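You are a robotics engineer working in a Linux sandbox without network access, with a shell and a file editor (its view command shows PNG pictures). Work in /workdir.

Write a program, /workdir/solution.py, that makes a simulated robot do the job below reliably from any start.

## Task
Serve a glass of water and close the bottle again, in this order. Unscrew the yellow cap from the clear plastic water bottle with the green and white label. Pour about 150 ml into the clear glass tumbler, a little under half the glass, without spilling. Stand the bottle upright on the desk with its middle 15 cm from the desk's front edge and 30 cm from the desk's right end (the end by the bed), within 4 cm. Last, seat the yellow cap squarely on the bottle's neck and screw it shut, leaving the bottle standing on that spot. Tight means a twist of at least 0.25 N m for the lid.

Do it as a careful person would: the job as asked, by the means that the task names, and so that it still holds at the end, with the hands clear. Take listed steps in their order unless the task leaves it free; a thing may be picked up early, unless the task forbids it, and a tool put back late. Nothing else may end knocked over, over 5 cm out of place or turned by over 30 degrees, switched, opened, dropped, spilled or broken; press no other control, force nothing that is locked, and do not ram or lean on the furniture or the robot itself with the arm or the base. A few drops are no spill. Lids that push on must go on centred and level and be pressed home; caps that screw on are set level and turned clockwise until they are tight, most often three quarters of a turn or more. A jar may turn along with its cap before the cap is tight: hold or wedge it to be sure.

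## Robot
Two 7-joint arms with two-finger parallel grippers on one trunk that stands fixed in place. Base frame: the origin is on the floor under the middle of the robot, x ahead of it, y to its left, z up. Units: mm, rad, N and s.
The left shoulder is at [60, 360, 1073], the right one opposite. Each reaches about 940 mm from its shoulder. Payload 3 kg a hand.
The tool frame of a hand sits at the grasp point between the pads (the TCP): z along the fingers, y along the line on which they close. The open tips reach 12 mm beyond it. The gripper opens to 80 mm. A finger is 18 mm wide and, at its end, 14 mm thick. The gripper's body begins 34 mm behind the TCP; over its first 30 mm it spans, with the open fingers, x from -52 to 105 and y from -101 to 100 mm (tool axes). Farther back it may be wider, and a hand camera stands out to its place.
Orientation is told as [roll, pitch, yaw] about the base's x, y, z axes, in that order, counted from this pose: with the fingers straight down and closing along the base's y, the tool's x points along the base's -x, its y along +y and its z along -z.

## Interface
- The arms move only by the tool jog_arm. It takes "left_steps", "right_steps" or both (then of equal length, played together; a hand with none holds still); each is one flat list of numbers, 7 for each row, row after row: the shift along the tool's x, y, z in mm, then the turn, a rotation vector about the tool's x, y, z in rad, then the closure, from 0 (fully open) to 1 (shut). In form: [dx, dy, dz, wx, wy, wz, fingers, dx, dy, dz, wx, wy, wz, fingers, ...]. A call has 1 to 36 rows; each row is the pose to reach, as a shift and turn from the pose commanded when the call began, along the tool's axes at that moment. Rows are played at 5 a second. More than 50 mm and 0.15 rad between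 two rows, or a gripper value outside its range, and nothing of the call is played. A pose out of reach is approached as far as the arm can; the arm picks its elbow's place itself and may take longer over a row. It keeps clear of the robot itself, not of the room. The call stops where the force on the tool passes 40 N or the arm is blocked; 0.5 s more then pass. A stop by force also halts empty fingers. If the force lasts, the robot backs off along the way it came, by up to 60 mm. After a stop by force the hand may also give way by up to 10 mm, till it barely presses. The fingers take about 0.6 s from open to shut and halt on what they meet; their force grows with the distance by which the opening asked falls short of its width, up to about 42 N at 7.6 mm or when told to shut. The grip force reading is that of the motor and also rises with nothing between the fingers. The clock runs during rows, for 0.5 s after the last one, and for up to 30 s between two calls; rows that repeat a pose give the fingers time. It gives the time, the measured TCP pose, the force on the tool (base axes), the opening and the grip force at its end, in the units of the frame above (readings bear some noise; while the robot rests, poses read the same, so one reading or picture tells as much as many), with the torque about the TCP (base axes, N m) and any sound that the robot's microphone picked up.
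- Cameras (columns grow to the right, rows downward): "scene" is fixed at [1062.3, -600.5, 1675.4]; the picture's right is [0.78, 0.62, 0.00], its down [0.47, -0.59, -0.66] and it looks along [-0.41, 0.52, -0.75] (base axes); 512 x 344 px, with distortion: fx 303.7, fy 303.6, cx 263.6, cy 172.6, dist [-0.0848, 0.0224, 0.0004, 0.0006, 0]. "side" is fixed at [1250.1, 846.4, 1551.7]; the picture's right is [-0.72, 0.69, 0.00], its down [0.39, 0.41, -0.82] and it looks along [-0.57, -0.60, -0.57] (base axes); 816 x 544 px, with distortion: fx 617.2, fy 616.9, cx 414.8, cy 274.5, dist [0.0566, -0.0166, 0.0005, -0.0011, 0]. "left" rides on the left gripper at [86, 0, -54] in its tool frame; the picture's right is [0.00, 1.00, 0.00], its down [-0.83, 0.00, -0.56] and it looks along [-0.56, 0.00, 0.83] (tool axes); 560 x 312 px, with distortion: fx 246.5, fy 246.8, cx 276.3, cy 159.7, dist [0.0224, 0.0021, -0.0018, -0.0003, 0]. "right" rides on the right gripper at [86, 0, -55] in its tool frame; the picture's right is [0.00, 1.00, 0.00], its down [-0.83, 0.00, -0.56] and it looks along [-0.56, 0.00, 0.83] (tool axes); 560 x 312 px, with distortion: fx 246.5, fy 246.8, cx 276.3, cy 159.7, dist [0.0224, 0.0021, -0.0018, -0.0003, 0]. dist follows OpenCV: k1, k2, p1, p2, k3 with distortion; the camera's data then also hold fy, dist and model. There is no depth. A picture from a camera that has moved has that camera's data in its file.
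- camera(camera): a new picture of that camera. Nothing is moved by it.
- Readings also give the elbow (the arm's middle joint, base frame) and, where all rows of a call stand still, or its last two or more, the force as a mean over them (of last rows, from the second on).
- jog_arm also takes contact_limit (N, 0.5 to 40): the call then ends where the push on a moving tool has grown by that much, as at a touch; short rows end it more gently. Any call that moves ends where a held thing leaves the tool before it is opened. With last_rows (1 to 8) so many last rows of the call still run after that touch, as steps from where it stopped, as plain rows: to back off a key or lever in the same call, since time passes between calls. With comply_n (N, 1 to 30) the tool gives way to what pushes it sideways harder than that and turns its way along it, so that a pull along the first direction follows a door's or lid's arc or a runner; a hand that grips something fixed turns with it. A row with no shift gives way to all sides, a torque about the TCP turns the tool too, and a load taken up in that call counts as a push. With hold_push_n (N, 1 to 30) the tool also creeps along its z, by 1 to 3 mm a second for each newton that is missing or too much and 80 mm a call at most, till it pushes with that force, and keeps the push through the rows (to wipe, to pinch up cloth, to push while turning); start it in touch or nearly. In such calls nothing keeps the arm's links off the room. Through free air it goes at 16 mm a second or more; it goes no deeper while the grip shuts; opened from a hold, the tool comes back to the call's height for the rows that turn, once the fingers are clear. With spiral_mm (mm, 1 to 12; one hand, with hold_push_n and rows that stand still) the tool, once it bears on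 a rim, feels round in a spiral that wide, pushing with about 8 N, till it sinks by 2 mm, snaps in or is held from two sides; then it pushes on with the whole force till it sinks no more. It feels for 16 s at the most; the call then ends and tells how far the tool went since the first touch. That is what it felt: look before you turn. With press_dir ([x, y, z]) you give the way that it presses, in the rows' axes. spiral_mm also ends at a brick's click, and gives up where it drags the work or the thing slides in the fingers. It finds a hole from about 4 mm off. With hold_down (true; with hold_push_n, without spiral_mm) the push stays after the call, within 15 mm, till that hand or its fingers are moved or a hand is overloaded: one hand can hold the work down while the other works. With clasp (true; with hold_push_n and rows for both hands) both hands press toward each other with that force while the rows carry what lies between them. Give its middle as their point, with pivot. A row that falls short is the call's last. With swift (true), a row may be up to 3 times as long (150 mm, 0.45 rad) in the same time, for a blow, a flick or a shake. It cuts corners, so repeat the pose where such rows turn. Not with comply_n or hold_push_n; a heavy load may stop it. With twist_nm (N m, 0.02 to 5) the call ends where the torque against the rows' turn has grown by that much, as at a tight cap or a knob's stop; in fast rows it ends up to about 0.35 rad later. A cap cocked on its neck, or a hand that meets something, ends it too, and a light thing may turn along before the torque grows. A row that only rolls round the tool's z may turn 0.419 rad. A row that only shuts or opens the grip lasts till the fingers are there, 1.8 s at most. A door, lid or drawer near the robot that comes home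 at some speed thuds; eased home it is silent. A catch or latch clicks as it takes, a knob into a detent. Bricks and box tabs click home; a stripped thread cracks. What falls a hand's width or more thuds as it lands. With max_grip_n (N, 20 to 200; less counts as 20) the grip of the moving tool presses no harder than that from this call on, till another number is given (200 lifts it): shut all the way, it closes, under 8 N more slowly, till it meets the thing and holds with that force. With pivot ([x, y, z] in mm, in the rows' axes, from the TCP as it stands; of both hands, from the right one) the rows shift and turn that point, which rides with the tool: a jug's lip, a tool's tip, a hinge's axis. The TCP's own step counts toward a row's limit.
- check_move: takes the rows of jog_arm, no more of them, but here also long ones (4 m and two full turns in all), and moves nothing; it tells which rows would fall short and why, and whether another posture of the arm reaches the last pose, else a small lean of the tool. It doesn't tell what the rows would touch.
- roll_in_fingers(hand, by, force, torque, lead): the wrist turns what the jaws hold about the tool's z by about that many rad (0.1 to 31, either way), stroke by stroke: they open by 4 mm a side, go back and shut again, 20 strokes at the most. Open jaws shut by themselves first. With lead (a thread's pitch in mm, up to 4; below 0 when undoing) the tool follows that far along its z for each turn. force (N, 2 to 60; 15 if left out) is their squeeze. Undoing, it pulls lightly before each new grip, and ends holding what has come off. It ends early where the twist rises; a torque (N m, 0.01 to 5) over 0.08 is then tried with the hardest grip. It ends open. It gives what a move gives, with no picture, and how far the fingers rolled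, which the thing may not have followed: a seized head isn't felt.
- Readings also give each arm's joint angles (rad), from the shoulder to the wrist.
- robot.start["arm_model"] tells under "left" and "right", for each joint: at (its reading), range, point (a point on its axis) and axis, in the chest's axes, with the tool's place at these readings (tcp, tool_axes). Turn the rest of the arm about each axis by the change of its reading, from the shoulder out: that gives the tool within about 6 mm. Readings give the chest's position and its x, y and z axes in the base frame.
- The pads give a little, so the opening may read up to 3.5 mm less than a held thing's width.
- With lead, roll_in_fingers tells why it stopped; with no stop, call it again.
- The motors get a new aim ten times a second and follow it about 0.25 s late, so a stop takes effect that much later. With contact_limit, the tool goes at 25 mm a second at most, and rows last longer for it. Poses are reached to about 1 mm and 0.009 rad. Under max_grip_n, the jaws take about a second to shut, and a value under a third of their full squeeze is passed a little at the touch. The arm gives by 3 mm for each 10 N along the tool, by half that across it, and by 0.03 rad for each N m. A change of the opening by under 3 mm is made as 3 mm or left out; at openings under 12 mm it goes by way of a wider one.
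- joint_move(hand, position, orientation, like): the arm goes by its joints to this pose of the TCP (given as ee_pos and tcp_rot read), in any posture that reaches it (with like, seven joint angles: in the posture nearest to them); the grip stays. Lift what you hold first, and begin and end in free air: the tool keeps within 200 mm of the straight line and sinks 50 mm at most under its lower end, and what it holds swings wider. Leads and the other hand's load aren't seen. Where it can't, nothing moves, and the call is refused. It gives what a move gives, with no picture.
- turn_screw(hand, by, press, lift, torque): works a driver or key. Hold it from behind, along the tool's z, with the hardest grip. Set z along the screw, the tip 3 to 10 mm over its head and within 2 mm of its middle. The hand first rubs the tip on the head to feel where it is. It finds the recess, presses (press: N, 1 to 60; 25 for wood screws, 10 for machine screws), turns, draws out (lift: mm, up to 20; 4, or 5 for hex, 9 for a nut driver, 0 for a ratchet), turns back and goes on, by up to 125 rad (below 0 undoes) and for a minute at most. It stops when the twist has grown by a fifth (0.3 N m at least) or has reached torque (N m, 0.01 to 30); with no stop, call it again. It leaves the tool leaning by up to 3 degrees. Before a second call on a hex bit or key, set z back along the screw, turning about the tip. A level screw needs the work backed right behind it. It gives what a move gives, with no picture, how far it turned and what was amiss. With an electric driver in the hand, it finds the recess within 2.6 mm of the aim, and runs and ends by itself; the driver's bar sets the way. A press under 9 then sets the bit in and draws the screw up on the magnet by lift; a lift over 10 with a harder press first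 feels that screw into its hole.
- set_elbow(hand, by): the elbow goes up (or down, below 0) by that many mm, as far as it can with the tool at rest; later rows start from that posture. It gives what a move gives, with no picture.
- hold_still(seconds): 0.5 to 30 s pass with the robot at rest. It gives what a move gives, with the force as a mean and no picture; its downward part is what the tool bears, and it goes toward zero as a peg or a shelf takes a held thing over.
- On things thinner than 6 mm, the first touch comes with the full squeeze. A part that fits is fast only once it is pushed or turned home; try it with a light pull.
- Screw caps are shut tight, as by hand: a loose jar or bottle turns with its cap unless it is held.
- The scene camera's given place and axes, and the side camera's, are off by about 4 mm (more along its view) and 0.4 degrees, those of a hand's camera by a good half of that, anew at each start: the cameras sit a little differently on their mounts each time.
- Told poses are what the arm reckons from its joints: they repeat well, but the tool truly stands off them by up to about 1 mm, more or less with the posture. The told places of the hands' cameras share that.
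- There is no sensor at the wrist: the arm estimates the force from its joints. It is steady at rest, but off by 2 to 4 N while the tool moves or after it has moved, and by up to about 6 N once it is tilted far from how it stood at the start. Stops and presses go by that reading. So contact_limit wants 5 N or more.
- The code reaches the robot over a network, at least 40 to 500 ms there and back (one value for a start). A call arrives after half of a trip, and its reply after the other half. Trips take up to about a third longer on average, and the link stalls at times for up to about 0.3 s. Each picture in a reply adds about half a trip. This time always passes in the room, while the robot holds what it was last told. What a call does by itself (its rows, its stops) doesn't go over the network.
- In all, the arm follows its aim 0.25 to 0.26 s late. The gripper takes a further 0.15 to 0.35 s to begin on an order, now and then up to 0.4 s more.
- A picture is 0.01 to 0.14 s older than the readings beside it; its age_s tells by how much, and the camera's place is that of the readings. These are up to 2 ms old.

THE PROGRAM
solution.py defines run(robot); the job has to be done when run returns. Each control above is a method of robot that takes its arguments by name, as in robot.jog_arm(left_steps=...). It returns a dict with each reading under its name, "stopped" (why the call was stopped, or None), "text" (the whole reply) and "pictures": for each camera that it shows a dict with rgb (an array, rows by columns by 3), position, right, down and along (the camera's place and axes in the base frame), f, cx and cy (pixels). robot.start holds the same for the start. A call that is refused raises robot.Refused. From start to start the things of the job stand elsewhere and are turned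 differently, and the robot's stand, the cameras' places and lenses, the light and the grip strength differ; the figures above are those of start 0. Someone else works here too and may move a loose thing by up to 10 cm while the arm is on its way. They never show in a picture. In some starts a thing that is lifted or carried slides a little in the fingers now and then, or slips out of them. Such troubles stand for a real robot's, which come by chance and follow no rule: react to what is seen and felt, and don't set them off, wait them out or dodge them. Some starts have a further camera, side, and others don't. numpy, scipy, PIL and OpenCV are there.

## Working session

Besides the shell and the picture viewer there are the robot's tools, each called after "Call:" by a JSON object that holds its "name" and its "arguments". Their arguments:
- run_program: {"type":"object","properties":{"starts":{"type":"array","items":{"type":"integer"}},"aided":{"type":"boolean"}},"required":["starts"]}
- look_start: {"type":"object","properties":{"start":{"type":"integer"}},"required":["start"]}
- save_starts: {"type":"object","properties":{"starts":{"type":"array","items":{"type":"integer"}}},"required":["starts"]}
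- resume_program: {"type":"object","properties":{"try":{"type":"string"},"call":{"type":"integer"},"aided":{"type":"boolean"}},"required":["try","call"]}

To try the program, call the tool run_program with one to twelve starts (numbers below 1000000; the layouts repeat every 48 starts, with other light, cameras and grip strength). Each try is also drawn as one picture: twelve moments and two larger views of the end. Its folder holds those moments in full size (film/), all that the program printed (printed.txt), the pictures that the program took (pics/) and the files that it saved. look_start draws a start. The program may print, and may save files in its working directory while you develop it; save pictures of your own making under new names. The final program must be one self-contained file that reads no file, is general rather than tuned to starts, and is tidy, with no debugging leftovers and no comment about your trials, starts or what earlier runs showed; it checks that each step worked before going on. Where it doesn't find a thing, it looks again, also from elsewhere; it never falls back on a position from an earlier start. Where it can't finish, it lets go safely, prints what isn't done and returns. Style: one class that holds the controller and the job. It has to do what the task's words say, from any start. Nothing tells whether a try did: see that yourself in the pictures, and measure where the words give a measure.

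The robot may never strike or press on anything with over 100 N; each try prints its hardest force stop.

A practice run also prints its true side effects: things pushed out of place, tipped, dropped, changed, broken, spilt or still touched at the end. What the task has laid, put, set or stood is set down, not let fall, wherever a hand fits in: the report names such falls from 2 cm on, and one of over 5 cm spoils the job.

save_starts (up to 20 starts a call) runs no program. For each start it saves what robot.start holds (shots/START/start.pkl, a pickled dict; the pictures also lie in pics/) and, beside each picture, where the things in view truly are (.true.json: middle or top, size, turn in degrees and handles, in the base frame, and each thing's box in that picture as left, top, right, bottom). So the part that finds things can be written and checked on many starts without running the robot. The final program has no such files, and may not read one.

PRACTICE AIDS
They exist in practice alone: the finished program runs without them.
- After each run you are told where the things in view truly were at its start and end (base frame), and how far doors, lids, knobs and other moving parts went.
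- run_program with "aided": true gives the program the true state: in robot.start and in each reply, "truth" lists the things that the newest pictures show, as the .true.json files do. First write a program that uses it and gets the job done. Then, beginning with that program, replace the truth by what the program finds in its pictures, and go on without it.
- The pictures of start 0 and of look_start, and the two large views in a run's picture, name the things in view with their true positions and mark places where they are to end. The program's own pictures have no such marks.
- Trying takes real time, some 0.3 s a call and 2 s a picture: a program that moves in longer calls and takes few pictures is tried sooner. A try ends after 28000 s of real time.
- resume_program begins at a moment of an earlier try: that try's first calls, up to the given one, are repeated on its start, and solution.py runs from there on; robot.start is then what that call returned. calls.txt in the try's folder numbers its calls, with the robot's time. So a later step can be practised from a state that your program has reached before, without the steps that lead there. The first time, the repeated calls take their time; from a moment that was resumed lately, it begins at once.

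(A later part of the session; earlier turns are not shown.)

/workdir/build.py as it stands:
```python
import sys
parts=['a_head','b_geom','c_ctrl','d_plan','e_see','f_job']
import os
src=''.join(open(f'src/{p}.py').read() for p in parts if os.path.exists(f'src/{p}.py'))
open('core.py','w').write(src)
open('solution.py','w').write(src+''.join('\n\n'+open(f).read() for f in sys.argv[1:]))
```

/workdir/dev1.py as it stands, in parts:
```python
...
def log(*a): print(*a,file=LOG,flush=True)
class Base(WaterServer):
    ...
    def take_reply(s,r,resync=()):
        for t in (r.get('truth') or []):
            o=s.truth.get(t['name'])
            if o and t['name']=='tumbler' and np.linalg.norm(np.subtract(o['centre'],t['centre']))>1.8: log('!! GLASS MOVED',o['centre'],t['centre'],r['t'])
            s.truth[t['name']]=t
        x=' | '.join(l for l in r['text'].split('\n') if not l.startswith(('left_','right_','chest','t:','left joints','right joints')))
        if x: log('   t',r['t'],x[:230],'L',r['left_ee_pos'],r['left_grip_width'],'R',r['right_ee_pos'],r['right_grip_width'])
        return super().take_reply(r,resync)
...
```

```bash
cd /workdir && cat src/a_head.py src/b_geom.py src/c_ctrl.py
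```

```text
"""Serve a glass of water and close the bottle again.

The left hand holds the bottle from the side (its camera below the fingers) and pours.
The right hand turns the cap from above and keeps it meanwhile; its camera watches the desk.
All lengths are in mm and in the base frame unless a comment says otherwise.
"""
import itertools

import cv2
import numpy as np
from scipy import ndimage, optimize
from scipy.spatial.transform import Rotation, Slerp

LEFT, RIGHT = "left", "right"
UP = np.array([0.0, 0.0, 1.0])
FINGERS_DOWN = np.diag([-1.0, 1.0, -1.0])

# The job.
POUR_ML = 150.0
SPOT_FROM_CORNER = np.array([150.0, 300.0])
SPOT_LEEWAY = 32.0
TIGHT_NM = 0.45

# The room and the things. Heights of things count from the desk top.
DESK_Z = 780.0
FREE_DEPTH = 270.0  # behind this strip along the front edge lies clutter
CLUTTER_HEIGHT = 65.0
TALL_DEPTH = 430.0  # from here on stand the computer and the monitors
GLASS_HEIGHT, GLASS_RIM, GLASS_FOOT = 92.0, 39.0, 31.0
BOTTLE_HEIGHT, BOTTLE_RADIUS, MOUTH_RADIUS = 213.0, 32.0, 12.0
CAP_TOP, CAP_HEIGHT, CAP_RADIUS = 216.5, 13.0, 16.0
THREAD_PITCH = 3.0

# How the things are held. The open bottle buckles in a hard grip.
HOLD_HEIGHT, HOLD_SHORT, HOLD_PITCH = 132.0, 3.0, 0.14
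BOTTLE_GRIP_N, CAP_GRIP_N = 20, 30
CAP_HOLD_HEIGHT = 213.5
LOW_LIFT, HIGH_LIFT = 20.0, 115.0

# Balls (x, y, z, radius) that fill the bottle, the hand and the arm's links, each in its own axes.
BOTTLE_BALLS = np.array(
    [(0, 0, z, 32) for z in (32, 60, 88, 112, 132)] + [(0, 0, 160, 25), (0, 0, 180, 18), (0, 0, 199, 17)]
    + [(22 * np.cos(a), 22 * np.sin(a), 9, 9) for a in np.arange(8) * np.pi / 4], float)
HAND_BALLS = np.array(
    [(x, y, z, 10) for x, z in ((-13, -44), (13, -44), (-22, -85), (22, -85)) for y in np.linspace(-91, 91, 7)]
    + [(0, y, z, 11) for y, z in ((-45, 1), (45, 1), (-55, -22), (55, -22))]
    + [(86, 0, -62, 24), (56, 0, -86, 12), (-34, 0, -60, 22), (0, 0, -122, 45), (0, 0, -165, 45), (0, 0, -215, 46)],
    float)
WRIST_BALLS = np.array([(0, -5, 0, 50), (-50, 0, 5, 45)], float)
FOREARM_BALLS = np.array([(0, 0, -380, 85), (0, 0, -300, 60), (0, 0, -230, 58), (0, 40, -180, 45), (0, 75, -120, 38),
                          (0, 80, -60, 38), (0, 75, 0, 55), (0, 30, 0, 55)], float)


class WaterServer:
    """Holds the controller and the job."""

    def __init__(self, robot):
        self.robot = robot
        self.state = {}
        self.commanded = {}
        self.take_reply(robot.start, resync=(LEFT, RIGHT))
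        self.closure = {LEFT: 0.0, RIGHT: 0.0}
        models, chest = robot.start["arm_model"], np.array(robot.start["chest position"])
        self.shoulder = {hand: chest + model["point"][0] for hand, model in models.items()}
        self.handedness = {hand: np.sign(model["axis"][0][2]) for hand, model in models.items()}
        self.limits = np.array(models[LEFT]["range"])
        self.corner = None  # the desk's front right corner
        self.glass = None
        self.bottle = None
        self.heading = None  # the way the left fingers point while they hold the upright bottle
        self.holding = False
        self.slide = 0.0  # how far the bottle has sunk in the fingers
        self.poured = 0.0

    # ---------------------------------------------------------------- geometry

    @staticmethod
    def turn(axis, angle):
        """Rotation matrices about the x (0), y (1) or z (2) axis."""
        angle = np.asarray(angle, float)
        matrix = np.zeros(angle.shape + (3, 3))
        i, j = (axis + 1) % 3, (axis + 2) % 3
        matrix[..., axis, axis] = 1
        matrix[..., i, i] = matrix[..., j, j] = np.cos(angle)
        matrix[..., j, i] = np.sin(angle)
        matrix[..., i, j] = -np.sin(angle)
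        return matrix

    @staticmethod
    def way(angle):
        return np.stack([np.cos(angle), np.sin(angle)], -1)

    @staticmethod
    def bearing(vector):
        return np.arctan2(vector[..., 1], vector[..., 0])

    @staticmethod
    def wrap(angle):
        return (angle + np.pi) % (2 * np.pi) - np.pi

    @staticmethod
    def at_height(place, height):
        """Points that lie so high over these places on the desk."""
        x, y, z = np.broadcast_arrays(place[..., 0], place[..., 1], DESK_Z + np.asarray(height, float))
        return np.stack([x, y, z], -1)

    @staticmethod
    def placed(balls, origin, axes):
        centres = origin[..., None, :] + balls[:, :3] @ np.swapaxes(axes, -1, -2)
        return np.concatenate([centres, np.broadcast_to(balls[:, 3:], centres.shape[:-1] + (1,))], -1)

    @staticmethod
    def line(start, end, steps):
        """Poses on the straight way between two poses, without the first."""
        share = np.arange(1, steps + 1)[:, None] / steps
        swing = Rotation.from_matrix(end[1] @ start[1].T).as_rotvec()
        return start[0] + share * (end[0] - start[0]), Rotation.from_rotvec(share * swing).as_matrix() @ start[1]

    def chain(self, poses, steps):
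        parts = [self.line(a, b, steps) for a, b in zip(poses, poses[1:])]
        return np.concatenate([part[0] for part in parts]), np.concatenate([part[1] for part in parts])

    def from_above(self, yaw, lean=0.0):
        """Tool axes with the fingers down, leaning towards the way the hand's camera looks."""
        return self.turn(2, yaw) @ self.turn(1, -np.asarray(lean)) @ FINGERS_DOWN

    def hold_pose(self, foot, axes):
        """The left tool's pose for a held bottle with this foot and these axes (x: heading, z: to the mouth)."""
        grip = np.array([-HOLD_SHORT, 0.0, HOLD_HEIGHT + self.slide])
        return foot + axes @ grip, axes @ self.turn(1, np.pi / 2 + HOLD_PITCH)

    def held_bottle(self, position, axes):
        """The foot and the axes of the bottle that the left tool holds in this pose."""
        axes = axes @ self.turn(1, -np.pi / 2 - HOLD_PITCH)
        return position - axes @ np.array([-HOLD_SHORT, 0.0, HOLD_HEIGHT + self.slide]), axes

    def upright_pose(self, place, heading, lift=0.0):
        return self.hold_pose(self.at_height(place, lift), self.turn(2, heading))

    # ---------------------------------------------------------------- the arms' model

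    def links(self, hand, joints):
        """The links' axes, and the places of elbow, wrist and tool, at these joint angles."""
        axes, frame = [], np.eye(3)
        for i in range(7):
            step = self.turn(1, joints[..., i]) if i % 2 else self.turn(2, self.handedness[hand] * joints[..., i])
            frame = frame @ step
            axes.append(frame)
        elbow = self.shoulder[hand] + axes[2] @ [82.5, 0, 316]
        wrist = elbow + axes[3] @ [-82.5, 0, 384]
        return axes, elbow, wrist, wrist + axes[5] @ [-88, 0, 207]

    def arm_balls(self, hand, joints):
        axes, _, wrist, tool = self.links(hand, joints)
        return np.concatenate([self.placed(HAND_BALLS, tool, axes[6]), self.placed(WRIST_BALLS, wrist, axes[5]),
                               self.placed(FOREARM_BALLS, wrist, axes[4])], -2)

    def follow(self, hand, joints, positions, axes):
        """Predicts the postures along several paths, which the arm takes by the least change of its joints.

        Returns the postures and, for each, by how much the tool misses its pose.
        """
        low, high = self.limits[:, 0] + 0.04, self.limits[:, 1] - 0.04
        low[3] = 0.6  # just short of the stretched elbow
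        joints = np.broadcast_to(joints, (len(positions), 7))
        postures, misses = [], []
        for k in range(positions.shape[1]):
            for _ in range(4):
                frames, elbow, wrist, tool = self.links(hand, joints)
                shift = positions[:, k] - tool
                swing = Rotation.from_matrix(axes[:, k] @ np.swapaxes(frames[6], 1, 2)).as_rotvec()
                miss = np.linalg.norm(shift, axis=1) + 200 * np.linalg.norm(swing, axis=1)
                if miss.max() < 0.3:
                    break
                hinges = np.stack([frame[..., 1] if i % 2 else self.handedness[hand] * frame[..., 2]
                                   for i, frame in enumerate(frames)], 1)
                pivots = np.stack(np.broadcast_arrays(*[self.shoulder[hand]] * 3, elbow, wrist, wrist, tool), 1)
                rows = np.concatenate([np.cross(hinges, tool[:, None] - pivots) / 1000, hinges], 2)
                error = np.concatenate([shift / 1000, swing], 1)[..., None]
                for _ in range(2):
                    change = (rows @ np.linalg.solve(np.swapaxes(rows, 1, 2) @ rows + 2e-5 * np.eye(6), error))[..., 0]
                    stuck = ((joints <= low) & (change < 0)) | ((joints >= high) & (change > 0))
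                    rows = rows * ~stuck[..., None]
                change /= np.maximum(1, np.abs(change).max(1, keepdims=True) / 0.35)
                joints = np.clip(joints + change, low, high)
            postures.append(joints)
            misses.append(miss)
        return np.stack(postures, 1), np.stack(misses, 1)

    def side_posture(self, side, position, axes):
        """A left-arm posture for a level hand, its wrist above the hand and bent to one side (+1 or -1)."""
        seed = np.array([0.0, 0.7, 0.0, 1.9, 2.2 * side, 1.0, -2.9])
        seed[0] = -self.bearing(position - self.shoulder[LEFT])
        frames, _, _, tool = self.links(LEFT, seed)
        path = self.line((tool, frames[6]), (position, axes), 8)
        return self.follow(LEFT, seed, path[0][None], path[1][None])[0][0, -1]

    # ---------------------------------------------------------------- clearances

    def floor_under(self, balls):
        """The height of the desk, or of what may stand on it, under these balls."""
        depth = balls[..., 0] + 0.7 * balls[..., 3] - self.corner[0]
        floor = np.where(depth > -40, DESK_Z, 0.0)
        return floor + CLUTTER_HEIGHT * np.clip((depth - FREE_DEPTH) / 60, 0, 1) + 500 * (depth > TALL_DEPTH)

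    def gap_to_desk(self, balls):
        return (balls[..., 2] - balls[..., 3] - self.floor_under(balls)).min(-1)

    @staticmethod
    def gap_to_column(balls, place, radius, height):
        beside = np.linalg.norm(balls[..., :2] - place, axis=-1) - radius
        above = balls[..., 2] - DESK_Z - height
        distance = np.hypot(np.maximum(beside, 0), np.maximum(above, 0)) + np.minimum(np.maximum(beside, above), 0)
        return (distance - balls[..., 3]).min(-1)

    def gap_to_glass(self, balls):
        return self.gap_to_column(balls, self.glass, GLASS_RIM + 1, GLASS_HEIGHT)

    @staticmethod
    def gap_between(balls, others):
        centres, other_centres = balls[..., :3], others[:, :3]
        squares = (centres ** 2).sum(-1)[..., None] - 2 * centres @ other_centres.T + (other_centres ** 2).sum(-1)
        return (np.sqrt(np.maximum(squares, 0)) - balls[..., 3:] - others[:, 3]).min((-1, -2))

    def rate(self, hand, joints, positions, axes, loaded=False, avoid=None):
        """How much room several paths leave the arm (below 0: none), and the postures along them."""
        postures, misses = self.follow(hand, joints, positions, axes)
        balls = self.arm_balls(hand, postures)
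        room = np.minimum(self.gap_to_desk(balls), self.gap_to_glass(balls))
        if loaded:
            room = np.minimum(room, self.gap_to_glass(self.placed(BOTTLE_BALLS, *self.held_bottle(positions, axes))))
        if avoid is not None:
            room = np.minimum(room, [self.gap_between(path, avoid) - 10 for path in balls])
        to_limit = np.minimum(postures - self.limits[:, 0], self.limits[:, 1] - postures).min(-1)
        ease = np.minimum(6 + 60 * to_limit, 6 + 60 * (postures[..., 3] - 0.6))
        return np.minimum(np.minimum(room, ease), 40 - 25 * misses).min(1), postures

    # ---------------------------------------------------------------- the controller

    def take_reply(self, reply, resync=()):
        self.state.update({name: value for name, value in reply.items() if name != "pictures"})
        for hand in resync:
            self.commanded[hand] = self.pose(hand)
        return reply

    def pose(self, hand):
        axes = Rotation.from_euler("xyz", self.state[hand + "_tcp_rot"]).as_matrix() @ FINGERS_DOWN
        return np.array(self.state[hand + "_ee_pos"], float), axes

    def joints(self, hand):
        return np.array(self.state[hand + "_joint angles"], float)

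    def opening(self, hand):
        return self.state[hand + "_grip_width"]

    def play(self, hand, positions, axes, **options):
        """Jogs the tool through these poses. Returns why it was stopped, or None."""
        for first in range(0, len(positions), 36):
            origin, frame = self.commanded[hand]
            part, part_axes = positions[first:first + 36], axes[first:first + 36]
            rows = np.column_stack([(part - origin) @ frame, Rotation.from_matrix(frame.T @ part_axes).as_rotvec(),
                                    np.full(len(part), self.closure[hand])])
            reply = self.take_reply(self.robot.jog_arm(**{hand + "_steps": rows.ravel().tolist()}, **options))
            self.commanded[hand] = part[-1], part_axes[-1]
            if reply["stopped"] or np.linalg.norm(self.pose(hand)[0] - part[-1]) > 5:
                self.commanded[hand] = self.pose(hand)
            if reply["stopped"]:
                return reply["stopped"]
        return None

    def move(self, hand, *poses, speed=180.0, turn_speed=0.6, **options):
        """Moves on straight lines through these poses (mm/s, rad/s). Returns why it was stopped, or None."""
        poses = [self.commanded[hand], *poses]
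        parts = []
        for start, end in zip(poses, poses[1:]):
            seconds = max(np.linalg.norm(end[0] - start[0]) / speed,
                          Rotation.from_matrix(end[1] @ start[1].T).magnitude() / turn_speed)
            parts.append(self.line(start, end, max(1, int(np.ceil(5 * seconds - 0.01)))))
        return self.play(hand, *(np.concatenate(column) for column in zip(*parts)), **options)

    def shift(self, hand, offset, **options):
        position, axes = self.commanded[hand]
        return self.move(hand, (position + offset, axes), **options)

    def travel(self, hand, *poses, **options):
        """A move through free air, which has to arrive."""
        stopped = self.move(hand, *poses, **options)
        if stopped or np.linalg.norm(self.pose(hand)[0] - poses[-1][0]) > 8:
            raise RuntimeError(f"the {hand} hand did not arrive ({stopped or 'out of reach'})")

    def grip(self, hand, closure, force=None):
        self.closure[hand] = closure
        options = {} if force is None else {"max_grip_n": force}
        self.take_reply(self.robot.jog_arm(**{hand + "_steps": [0.0] * 6 + [closure]}, **options))
        return self.opening(hand)

    def swing(self, hand, pose, posture):
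        """Goes to a pose in free air by the joints, into a posture like this one."""
        orientation = Rotation.from_matrix(pose[1] @ FINGERS_DOWN).as_euler("xyz")
        reply = self.robot.joint_move(hand=hand, position=pose[0].tolist(), orientation=orientation.tolist(),
                                      like=posture.tolist())
        self.take_reply(reply, resync=(hand,))
        if reply["stopped"]:
            raise RuntimeError(f"the {hand} arm was stopped on its way ({reply['stopped']})")

    def roll(self, angle, torque, lead):
        """Turns the cap, stroke by stroke. Returns how far the fingers rolled and why they stopped."""
        reply = self.robot.roll_in_fingers(hand=RIGHT, by=angle, force=20, torque=torque, lead=lead)
        self.take_reply(reply, resync=(RIGHT,))
        self.closure[RIGHT] = 1.0 if self.holds_cap() else 1 - self.opening(RIGHT) / 80
        return abs(float(reply["fingers rolled"])), reply["stopped"] or ""

    def holds_cap(self):
        return 24 < self.opening(RIGHT) < 2 * CAP_RADIUS + 2

    def holds_bottle(self):
        return 44 < self.opening(LEFT) < 2 * BOTTLE_RADIUS + 2

    def picture(self, camera):
        return self.take_reply(self.robot.camera(camera=camera))["pictures"][camera]
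```

```bash
cd /workdir && cat src/d_plan.py src/f_job.py
```

```text
    # ---------------------------------------------------------------- planning the left arm

    def heading_at(self, place, skew):
        """The heading that lies so far to the left of the line from the left shoulder to this place."""
        return self.bearing(place - self.shoulder[LEFT][:2]) + skew

    def arm_side(self):
        return np.sign(self.joints(LEFT)[4])

    def posture_on_arrival(self, joints, places, headings, lift=LOW_LIFT):
        """The left arm's postures after it has carried the bottle to each of these places and headings."""
        frames, _, _, tool = self.links(LEFT, joints)
        start, axes = self.held_bottle(tool, frames[6])
        skew = self.wrap(self.bearing(axes[:, 0]) - self.heading_at(start[:2], 0))
        share = np.linspace(0, 1, 9)[1:]
        route = start[:2] + share[:, None] * (places[:, None] - start[:2])
        skews = skew + share * (self.wrap(headings - self.heading_at(places, 0))[:, None] - skew)
        return self.follow(LEFT, joints, *self.upright_pose(route, self.heading_at(route, skews), lift))[0][:, -1]

    def approach_poses(self, place, heading):
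        """The way to the standing bottle: high up behind it, down to its height, and at it."""
        at_bottle, axes = self.upright_pose(place, heading)
        behind = at_bottle - np.append(115 * self.way(heading), -10)
        return [(behind - np.append(90 * self.way(heading), -225), axes), (behind, axes), (at_bottle, axes)]

    def plan_grasp(self, side):
        """The best heading for taking the bottle: (room, heading, first posture, last posture)."""
        skews = np.radians(np.arange(14, 76, 6))
        headings = self.heading_at(self.bottle, -side * skews)
        ways = [self.approach_poses(self.bottle, heading) for heading in headings]
        postures = np.array([self.side_posture(side, *way[1]) for way in ways])
        rises = [self.line(way[1], way[0], 5) for way in ways]
        postures = self.follow(LEFT, postures, *map(np.array, zip(*rises)))[0][:, -1]
        room, along = self.rate(LEFT, postures, *map(np.array, zip(*[self.chain(way, 6) for way in ways])))
        best = np.argmax(np.minimum(room, 22) - 8 * np.abs(skews - 0.6))
        return room[best], headings[best], postures[best], along[best, -1]

    def plan_stand(self, joints, places, costs):
        """The best of these places, and a heading, for standing the bottle: (room, place, heading, posture)."""
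        skews = -np.sign(joints[4]) * np.radians(np.arange(12, 60, 5))
        index = np.repeat(np.arange(len(places)), len(skews))
        skews, places, costs = np.tile(skews, len(places)), places[index], costs[index]
        headings = self.heading_at(places, skews)
        postures = self.posture_on_arrival(joints, places, headings)
        lifts = np.array([LOW_LIFT, LOW_LIFT / 2, 0.0, 0.0])
        poses = self.upright_pose(places[:, None], np.repeat(headings[:, None], len(lifts), 1), lifts)
        room, along = self.rate(LEFT, postures, *poses, loaded=True)
        best = np.argmax(np.minimum(room, 10) * 3 + np.minimum(room, 22) * 0.5 - costs - 4 * np.abs(np.abs(skews) - 0.5))
        return room[best], places[best], headings[best], along[best, -1]

    def cap_in_reach(self, places, spare=0.0):
        return np.linalg.norm(places - self.shoulder[RIGHT][:2], axis=-1) < 776 - spare

    def plan_work_spot(self, joints):
        """A free place on the desk where both hands reach the bottle."""
        grid = np.array(list(itertools.product(np.arange(55, FREE_DEPTH - 40, 35), np.arange(200, 900, 35))))
        places = np.vstack([self.bottle, self.corner + grid])
        free = (self.cap_in_reach(places, 8) & (np.linalg.norm(places - self.glass, axis=1) > 115)
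                & (np.linalg.norm(places - self.corner - SPOT_FROM_CORNER, axis=1) > 80))
        costs = np.linalg.norm(places[free] - self.bottle, axis=1) / 40
        return self.plan_stand(joints, places[free], costs)

    def plan_final_spot(self, joints):
        """The place nearest to the one asked for where both hands reach the bottle, clear of the glass."""
        rings = [radius * self.way(np.arange(count) * 2 * np.pi / count)
                 for radius, count in ((0, 1), (9, 8), (17, 12), (25, 16), (SPOT_LEEWAY, 20))]
        offsets = np.concatenate(rings)
        offsets = offsets[self.cap_in_reach(self.corner + SPOT_FROM_CORNER + offsets)]
        if not len(offsets):
            raise RuntimeError("the right hand cannot reach the bottle's spot")
        return self.plan_stand(joints, self.corner + SPOT_FROM_CORNER + offsets, (offsets ** 2).sum(1) / 90)

    def pour_poses(self, plan, tilts):
        """The left tool's poses, and the lip's heights, as the bottle tips to its left towards the glass.

        The plan holds the hand's heading, the way of the tip from that heading, and how far the lip keeps
        to the hand's side of the glass's middle.
        """
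        heading, veer, aside = plan
        grid = np.radians(np.arange(0, 101, 2))
        tips = self.turn(2, heading + veer) @ self.turn(1, grid) @ self.turn(2, -veer)
        lip = np.append(MOUTH_RADIUS * self.way(veer), BOTTLE_HEIGHT)
        back = np.interp(np.degrees(grid), [0, 24, 52], [92, 70, 12])
        lips = self.glass - back[:, None] * self.way(heading + veer) + aside * self.way(heading + veer + np.pi / 2)
        feet = self.at_height(lips, 0) - tips @ lip
        balls = np.concatenate([self.placed(BOTTLE_BALLS, feet, tips),
                                self.placed(HAND_BALLS, *self.hold_pose(feet, tips))], 1)
        beside = np.maximum(np.linalg.norm(balls[..., :2] - self.glass, axis=-1) - GLASS_RIM - 1, 0)
        reach = (balls[..., 3] + 11) ** 2 - beside ** 2
        over_glass = np.where(reach > 0, DESK_Z + GLASS_HEIGHT + np.sqrt(np.abs(reach)), 0)
        heights = (np.maximum(over_glass, self.floor_under(balls) + balls[..., 3] + 16) - balls[..., 2]).max(1)
        heights = np.maximum(heights, GLASS_HEIGHT + 20)
        heights[0] = max(heights[0], BOTTLE_HEIGHT + LOW_LIFT)
        heights = (heights[None] - 110 * np.abs(grid[:, None] - grid[None])).max(1)
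        feet[:, 2] += heights
        feet = np.stack([np.interp(tilts, grid, column) for column in feet.T], -1)
        tips = self.turn(2, heading + veer) @ self.turn(1, tilts) @ self.turn(2, -veer)
        return (*self.hold_pose(feet, tips), np.interp(tilts, grid, heights))

    def plan_pour(self, joints):
        """The best way to tip the bottle over the glass: (room, plan, postures)."""
        skews = -np.sign(joints[4]) * np.radians(np.arange(5, 80, 7))
        plans = np.array([(self.heading_at(self.glass, skew), veer, aside) for skew in skews
                          for veer in np.radians([70, 80, 90]) for aside in (0, 7, 14)])
        tilts = np.radians(np.arange(0, 97, 6))
        positions, axes, heights = map(np.array, zip(*[self.pour_poses(plan, tilts) for plan in plans]))
        feet = self.held_bottle(positions[:, 0], axes[:, 0])[0]
        postures = self.posture_on_arrival(joints, feet[:, :2], plans[:, 0])
        room, along = self.rate(LEFT, postures, positions, axes, loaded=True)
        fall = heights[:, tilts > 1.25].mean(1) - GLASS_HEIGHT
        off_desk = np.maximum(self.corner[0] + 35 - feet[:, 0], 0)
        costs = fall / 8 + plans[:, 2] / 4 + 10 * np.abs(plans[:, 1] - np.radians(80)) + off_desk / 30
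        best = np.argmax(3 * np.minimum(room, 10) - costs)
        return room[best], plans[best], along[best]

    def plan_route(self, place, heading):
        """The held bottle's way to a place: low over the desk and round the glass if it can, else over it."""
        start = self.held_bottle(*self.commanded[LEFT])[0]
        skew = self.wrap(self.heading - self.heading_at(start[:2], 0))
        end_skew = self.wrap(heading - self.heading_at(place, 0))
        ring = np.concatenate([self.glass + radius * self.way(np.arange(12) * np.pi / 6) for radius in (108, 150)])
        ring = ring[ring[:, 0] < self.corner[0] + FREE_DEPTH - 25]
        detours = [[]] + [[a] for a in ring] + [[a, b] for a in ring for b in ring if 40 < np.linalg.norm(a - b) < 160]
        routes, lengths = [], []
        for detour in detours:
            corners = np.array([start[:2], *detour, place])
            run = np.append(0, np.cumsum(np.linalg.norm(np.diff(corners, axis=0), axis=1) + 1e-6))
            routes.append(np.stack([np.interp(np.linspace(0, run[-1], 25), run, c) for c in corners.T], -1))
            lengths.append(run[-1])
        routes, lengths = np.array(routes + routes[:1]), np.array(lengths + lengths[:1])
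        lifts = np.append(np.full(len(detours), LOW_LIFT), HIGH_LIFT)
        headings = self.heading_at(routes, np.linspace(skew, end_skew, 25))
        positions, axes = self.upright_pose(routes, headings, lifts[:, None])
        room = self.rate(LEFT, self.joints(LEFT), positions, axes, loaded=True)[0]
        off_desk = np.maximum(self.corner[0] + 35 - routes[..., 0], 0).max(1)
        best = np.argmax(3 * np.minimum(room, 10) + 0.5 * np.minimum(room, 22) - lengths / 60 - lifts / 8 - off_desk / 5)
        if room[best] < 0:
            raise RuntimeError("there is no way to carry the bottle past the glass")
        return positions[best], axes[best]

    def choose_side(self):
        """The side to which the left wrist is best bent for the whole job."""
        scores = {}
        for side in (1, -1):
            room, _, _, posture = self.plan_grasp(side)
            later = self.plan_pour(posture)[0], self.plan_final_spot(posture)[0]
            scores[side] = 100 * min(room, 4) + sum(min(value, 10) for value in (room, *later)) + side
        return max(scores, key=scores.get)

    # ---------------------------------------------------------------- planning the right arm

    def left_side_balls(self, postures=None):
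        """What the right arm keeps clear of: the left arm in these postures, and the bottle."""
        postures = np.atleast_2d(self.joints(LEFT) if postures is None else postures)
        balls = [self.arm_balls(LEFT, postures).reshape(-1, 4)]
        if self.holding:
            frames, _, _, tool = self.links(LEFT, postures)
            balls.append(self.placed(BOTTLE_BALLS, *self.held_bottle(tool, frames[6])).reshape(-1, 4))
        elif self.bottle is not None:
            balls.append(self.placed(BOTTLE_BALLS, self.at_height(self.bottle, 0), np.eye(3)))
        return np.concatenate(balls)

    def right_ways(self, goals):
        """For each goal (position, yaw, lean) the right hand's best way there: (room, ways, last postures)."""
        position, axes = self.commanded[RIGHT]
        wound = self.bearing(position - self.shoulder[RIGHT]) - self.joints(RIGHT)[6]
        yaw = wound + self.wrap(self.bearing(axes[:, 1]) - np.pi / 2 - wound)
        lean = np.arctan2(axes[:2, 2] @ self.way(yaw), -axes[2, 2])
        home = self.shoulder[RIGHT] + [470, 60, 90]
        shares = np.array([0.1, 0.5, 0.9, 1.0])
        ways = []
        for goal, goal_yaw, goal_lean in goals:
            level = max(position[2], goal[2], DESK_Z + 290)
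            rise, drop = np.append(position[:2], level), np.append(goal[:2], level)
            turns = self.from_above(yaw + shares * (goal_yaw - yaw), lean + shares * (goal_lean - lean))
            for corners in (position + shares[:, None] * (goal - position), (rise, (rise + drop) / 2, drop, goal),
                            (rise, home, drop, goal)):
                ways.append(list(zip(corners, turns)))
        paths = [self.chain([(position, axes), *way], 6) for way in ways]
        room, postures = self.rate(RIGHT, self.joints(RIGHT), *map(np.array, zip(*paths)), avoid=self.left_side_balls())
        best = 3 * np.arange(len(goals)) + np.argmax(np.minimum(room.reshape(-1, 3), 20) - [0, 1, 2], 1)
        return room[best], [ways[i] for i in best], postures[best, -1]

    def plan_view(self, target, elevation, distance, left_postures=None, unlike=()):
        """A way to a pose from which the right camera sees a point well while the left arm takes these postures."""
        yaws, elevations, distances = np.array(list(itertools.product(
            np.radians(np.arange(-90, 181, 22.5)), elevation + np.array([-0.12, 0, 0.2]),
            distance * np.array([1, 1.3, 1.7, 2.2])))).T
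        leans = np.radians(60) - elevations  # keeps the point clear of the fingers in the picture
        axes = self.from_above(yaws, leans)
        cameras = target + distances[:, None] * np.column_stack([-np.cos(elevations)[:, None] * self.way(yaws),
                                                                 np.sin(elevations)])
        positions = cameras - axes @ [86, 0, -55]
        obstacles = self.left_side_balls(left_postures)
        rays = target + np.linspace(0.12, 1, 16)[:, None] * (cameras[:, None] - target)
        sight = self.gap_between(np.concatenate([rays, np.zeros(rays.shape[:2] + (1,))], -1), obstacles)
        costs = (12 * distances / distance + 20 * np.abs(elevations - elevation) + np.maximum(42 - sight, 0)
                 + np.linalg.norm(positions - self.commanded[RIGHT][0], axis=1) / 150)
        for camera in unlike:
            costs += np.maximum(200 - np.linalg.norm(cameras - camera, axis=1), 0) / 5
        wrists = positions - 207 * axes[..., 2]
        hands = self.placed(HAND_BALLS, positions, axes)
        possible = ((np.linalg.norm(wrists - self.shoulder[RIGHT], axis=1) < 790) & (self.gap_to_desk(hands) > 15)
                    & (self.gap_between(hands, obstacles) > 25))
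        chosen = np.flatnonzero(possible)[np.argsort(costs[possible])[:40]]
        if len(chosen):
            room, ways, postures = self.right_ways([(positions[i], yaws[i], leans[i]) for i in chosen])
            room = np.minimum(room, self.gap_between(self.arm_balls(RIGHT, postures), obstacles) - 15)
            best = np.argmax(np.where(room > 4, np.minimum(room, 12) - costs[chosen], -np.inf))
            if room[best] > 4:
                return ways[best]
        return None

    # ---------------------------------------------------------------- handling the bottle

    def go_right(self, position, yaws, lean=0.0):
        """Brings the right hand to a place, with the first of these yaws that leaves it room enough."""
        room, ways, _ = self.right_ways([(position, yaw, lean) for yaw in yaws])
        best = np.argmax(np.minimum(room, 10) - 0.1 * np.arange(len(yaws)))
        if room[best] < 0:
            raise RuntimeError("the right hand finds no free way")
        self.travel(RIGHT, *ways[best])
        return yaws[best]

    def park_right(self):
        self.go_right(self.shoulder[RIGHT] + [500, -30, 70], [0.7])

    def take_bottle(self, side):
        room, heading, posture, _ = self.plan_grasp(side)
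        high, behind, _ = self.approach_poses(self.bottle, heading)
        self.swing(LEFT, high, posture)
        self.travel(LEFT, behind)
        self.bottle = self.sight_bottle()
        at_bottle, axes = self.upright_pose(self.bottle, heading)
        self.travel(LEFT, (at_bottle - np.append(55 * self.way(heading), -3), axes), speed=90)
        self.bottle = self.sight_bottle()
        self.travel(LEFT, self.upright_pose(self.bottle, heading), speed=50)
        self.heading = heading
        self.grip(LEFT, 1.0, BOTTLE_GRIP_N)
        if not self.holds_bottle():
            raise RuntimeError("no bottle")
        self.holding = True
        self.note_hold()

    def carry(self, place, heading):
        positions, axes = self.plan_route(place, heading)
        self.travel(LEFT, (positions[0], axes[0]), speed=45)
        self.check_hold()
        length = np.linalg.norm(np.diff(positions, axis=0), axis=1).sum()
        swing = Rotation.from_matrix(axes[-1] @ axes[0].T).magnitude()
        self.glide(positions, axes, max(length / 70, swing / 0.3))
        self.heading = heading
        self.check_hold()

    def glide(self, positions, axes, seconds):
        """Moves the left hand along a path, starting and stopping gently."""
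        steps = int(np.ceil(5 * seconds)) + 3
        speeds = np.minimum(np.minimum(np.arange(1, steps + 1), np.arange(steps, 0, -1)), 3)
        at = np.cumsum(speeds) / speeds.sum() * (len(positions) - 1)
        knots = np.arange(len(positions))
        stopped = self.play(LEFT, np.stack([np.interp(at, knots, column) for column in positions.T], -1),
                            Slerp(knots, Rotation.from_matrix(axes))(np.minimum(at, knots[-1])).as_matrix())
        if stopped:
            raise RuntimeError(stopped)

    def stand(self, place):
        self.move(LEFT, self.upright_pose(place, self.heading, 14), speed=45)
        self.move(LEFT, self.upright_pose(place, self.heading, -7), speed=12, contact_limit=5)
        self.bottle = place
        self.grip(LEFT, 0.0)
        self.slide = 0.0
        self.travel(LEFT, self.upright_pose(place, self.heading), speed=30)
        self.grip(LEFT, 1.0, BOTTLE_GRIP_N)
        self.note_hold()

    def cap_yaws(self):
        """Yaws at which the right camera sees the neck past the left hand and the wrist can turn both ways."""
        middle = self.bearing(self.bottle - self.shoulder[RIGHT][:2]) + 0.4
        yaws = middle + self.wrap(self.heading + np.radians([90, -90, 120, -120, 60, -60]) - middle)
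        return yaws[np.argsort(np.abs(yaws - middle) + [0, 0, 0.8, 0.8, 1.0, 1.0])]

    # ---------------------------------------------------------------- the job

    def open_bottle(self):
        self.park_right()
        self.take_bottle(self.choose_side())
        _, place, heading, _ = self.plan_work_spot(self.joints(LEFT))
        if np.linalg.norm(place - self.bottle) > 1 or self.gap_to_glass(self.arm_balls(LEFT, self.joints(LEFT))) < 5:
            self.carry(place, heading)
            self.stand(place)
        self.closure[RIGHT] = 0.35
        yaw = self.go_right(self.at_height(self.bottle, CAP_HOLD_HEIGHT + 50), self.cap_yaws())
        place = self.sight_cap()
        self.travel(RIGHT, (self.at_height(place, CAP_HOLD_HEIGHT + 22), self.from_above(yaw)), speed=60)
        place = self.sight_cap()
        self.travel(RIGHT, (self.at_height(place, CAP_HOLD_HEIGHT), self.from_above(yaw)), speed=25, contact_limit=8)
        self.sight_cap()
        for _ in range(3):
            _, why = self.roll(-9.0, 1.5, -THREAD_PITCH)
            if self.holds_cap():
                break
        else:
            raise RuntimeError("the cap does not come off")
        self.grip(RIGHT, 1.0, CAP_GRIP_N)
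        self.shift(RIGHT, 14 * UP, speed=25)
        self.sight_neck()
        self.shift(RIGHT, 26 * UP, speed=50)
        self.sight_neck()

    def pour(self):
        _, plan, postures = self.plan_pour(self.joints(LEFT))
        start = self.held_bottle(*[pose[0] for pose in self.pour_poses(plan, np.zeros(1))[:2]])[0][:2]
        route = self.follow(LEFT, self.joints(LEFT), *[path[None, ::4] for path in self.plan_route(start, plan[0])])[0][0]
        way = self.plan_view(self.at_height(self.glass, 50), 0.45, 240, np.vstack([route, postures[::2]]))
        self.travel(RIGHT, *way)
        self.check_glass()
        self.carry(start, plan[0])
        self.check_glass()
        tilt = np.radians(58)
        self.glide(*self.pour_poses(plan, np.linspace(0, tilt, 30))[:2], 4.0)
        self.check_hold()
        tilt = self.meter(plan, tilt)
        self.glide(*self.pour_poses(plan, np.linspace(tilt, 0, 40))[:2], 3.5)
        self.check_hold()
        self.check_glass()

    def stand_on_spot(self):
        self.park_right()
        _, place, heading, _ = self.plan_final_spot(self.joints(LEFT))
        self.carry(place, heading)
        self.stand(place)

    def close_bottle(self):
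        yaw = self.go_right(self.at_height(self.bottle, CAP_HOLD_HEIGHT + 45), self.cap_yaws())
        self.shift(RIGHT, self.sight_neck() - 24 * UP, speed=50)
        self.shift(RIGHT, self.sight_neck(), speed=20)
        self.sight_neck()
        self.shift(RIGHT, -25 * UP, speed=8, contact_limit=5)
        self.sight_neck()
        self.roll(12.0, TIGHT_NM, THREAD_PITCH)
        self.sight_cap()
        self.shift(RIGHT, 50 * UP, speed=60)
        self.grip(LEFT, 0.0)
        self.holding = False
        high, behind, _ = self.approach_poses(self.bottle, self.heading)
        self.travel(LEFT, behind, speed=60)
        self.travel(LEFT, high)
        self.sight_cap()
        self.park_right()

    def serve(self):
        self.survey()
        self.open_bottle()
        self.pour()
        self.stand_on_spot()
        self.close_bottle()


def run(robot):
    WaterServer(robot).serve()
```

```bash
cd /workdir && python3 - <<'E'
s=open('dev1.py').read()
s=s.replace("o['centre'],t['centre'],r['t'])","o['centre'],t['centre'],s.state.get('t'))")
s=s.replace("if x: log('   t'","if x and 't' in r: log('   t'")
open('dev1.py','w').write(s)
E
python3 build.py dev1.py && cat mont.py pk.py
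```

```text
import sys, cv2, numpy as np
def mont(ims, cols, out, scale=1.0, labels=None):
    h=max(i.shape[0] for i in ims); w=max(i.shape[1] for i in ims)
    rows=(len(ims)+cols-1)//cols
    M=np.zeros((rows*h,cols*w,3),np.uint8)
    for k,im in enumerate(ims):
        r,c=divmod(k,cols); M[r*h:r*h+im.shape[0],c*w:c*w+im.shape[1]]=im
        if labels: cv2.putText(M,str(labels[k]),(c*w+4,r*h+18),cv2.FONT_HERSHEY_SIMPLEX,0.6,(0,255,255),2)
    if scale!=1: M=cv2.resize(M,None,fx=scale,fy=scale,interpolation=cv2.INTER_AREA if scale<1 else cv2.INTER_CUBIC)
    cv2.imwrite(out,M)
if __name__=='__main__':
    out,cols,scale=sys.argv[1],int(sys.argv[2]),float(sys.argv[3])
    fs=sys.argv[4:]
    mont([cv2.imread(f) for f in fs],cols,out,scale,[f.replace('shots/','').replace('/pics/','/').replace('.png','')[-22:] for f in fs])
import pickle,cv2,numpy as np
from mont import mont
def L(run,n): return pickle.load(open(f'runs/{run}/{n}.pkl','rb'))
def G(run,n): return L(run,n)['pic']['rgb'][...,::-1].copy()
```

Call:
{"name": "run_program", "arguments": {"starts": [0,8], "aided": true}}

```text
start 0: the program ran to its end; ended at 275 s after 137 calls; force stops 0; side effects: none; picture: runs/009_start0/film.png
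truly, at the start (base frame, mm): water bottle middle [736.0, 247.0, 886.0], turned 18.0 degrees; tumbler middle [823.0, -245.0, 826.0], turned 112.0 degrees; front desk strip top [705.0, 135.0, 780.0], turned -90.0 degrees; lid middle [736.0, 247.0, 990.0], turned 18.0 degrees
truly, at the end (base frame, mm): water bottle middle [720.0, -228.0, 886.0], turned -10.0 degrees; tumbler middle [823.0, -245.0, 826.0], turned 112.0 degrees; front desk strip top [705.0, 135.0, 780.0], turned -90.0 degrees; lid middle [720.0, -228.0, 990.0], turned -101.0 degrees
truly, parts that move: lower blue folder cover turns from 0 (shut) to 178 (open) degrees: -0 at the start, -0 to -0 on the way, -0 at the end; upper blue folder cover turns from 0 (shut) to 178 (open) degrees: -0 at the start, -0 to -0 on the way, -0 at the end; yellow folder cover turns from 0 (shut) to 178 (open) degrees: -0 at the start, -0 to -0 on the way, -0 at the end; socket one switch turns from -11 (shut) to 11 (open) degrees: -11 at the start, -11 to -11 on the way, -11 at the end; left key slides from 0 (shut) to 3 (open) mm: -0 at the start, -0 to -0 on the way, -0 at the end; down key slides from 0 (shut) to 3 (open) mm: -0 at the start, -0 to -0 on the way, -0 at the end; right key slides from 0 (shut) to 3 (open) mm: -0 at the start, -0 to -0 on the way, -0 at the end; number pad zero key slides from 0 (shut) to 3 (open) mm: -0 at the start, -0 to -0 on the way, -0 at the end
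finished

start 8: the program ran to its end; ended at 87 s after 42 calls; force stops 0; side effects: water is still touched; picture: runs/009_start8/film.png
truly, at the start (base frame, mm): water bottle middle [715.0, 103.0, 886.0], turned 150.0 degrees; tumbler middle [861.0, -8.0, 826.0], turned -75.0 degrees; front desk strip top [805.0, 135.0, 780.0], turned -90.0 degrees; lid middle [715.0, 103.0, 990.0], turned 150.0 degrees
truly, at the end (base frame, mm): water bottle middle [725.0, 20.0, 887.0], turned 145.0 degrees; tumbler middle [861.0, -8.0, 826.0], turned -75.0 degrees; front desk strip top [805.0, 135.0, 780.0], turned -90.0 degrees; lid middle [745.0, -254.0, 786.0], turned -37.0 degrees; near power lead middle [1036.0, 153.0, 786.0]; crumpled plastic bag middle [1046.0, 138.0, 784.0], its own corners [[959.0, 240.0, 787.0], [969.0, 52.0, 780.0], [1130.0, 34.0, 781.0], [1128.0, 233.0, 780.0]], 80% lying open; near lead plug middle [1059.0, 133.0, 800.0], turned 35.0 degrees; pink rag middle [1019.0, -417.0, 788.0], its own corners [[937.0, -351.0, 781.0], [985.0, -473.0, 781.0], [1096.0, -492.0, 785.0], [1097.0, -340.0, 781.0]], 46% lying open; video lead middle [1107.0, -46.0, 784.0]; near lead connector middle [1104.0, 168.0, 789.0], turned -174.0 degrees; lower blue folder cover middle [1124.0, -163.0, 796.0], turned to -0.0 degrees (shut 0.0, open 178.0); lower blue folder middle [1123.0, -163.0, 794.0], turned -86.0 degrees; near video lead plug middle [1137.0, 81.0, 788.0], turned 172.0 degrees; bottom paper sheet middle [1138.0, -87.0, 805.0], its own corners [[1026.0, 3.0, 794.0], [1039.0, -192.0, 795.0], [1250.0, -178.0, 816.0], [1236.0, 18.0, 815.0]], 100% lying open; small bubble wrap scrap middle [1115.0, 195.0, 798.0], its own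 corners [[1061.0, 210.0, 790.0], [1096.0, 142.0, 809.0], [1168.0, 181.0, 787.0], [1131.0, 248.0, 783.0]], 95% lying open; top paper sheet middle [1139.0, -86.0, 806.0], its own corners [[1024.0, 1.0, 794.0], [1044.0, -194.0, 796.0], [1254.0, -172.0, 817.0], [1233.0, 23.0, 815.0]], 100% lying open
truly, parts that move: lower blue folder cover turns from 0 (shut) to 178 (open) degrees: -0 at the start, -0 to -0 on the way, -0 at the end; upper blue folder cover turns from 0 (shut) to 178 (open) degrees: -0 at the start, -0 to -0 on the way, -0 at the end; yellow folder cover turns from 0 (shut) to 178 (open) degrees: -0 at the start, -0 to -0 on the way, -0 at the end
~~~~~^^^^^^^^^^^^^
  File "solution.py", line 289, in travel
    raise RuntimeError(f"the {hand} hand did not arrive ({stopped or 'out of reach'})")
RuntimeError: the right hand did not arrive (stopped in row 26 (right hand): the held thing left the tool; the commanded pose is now the measured one)
```

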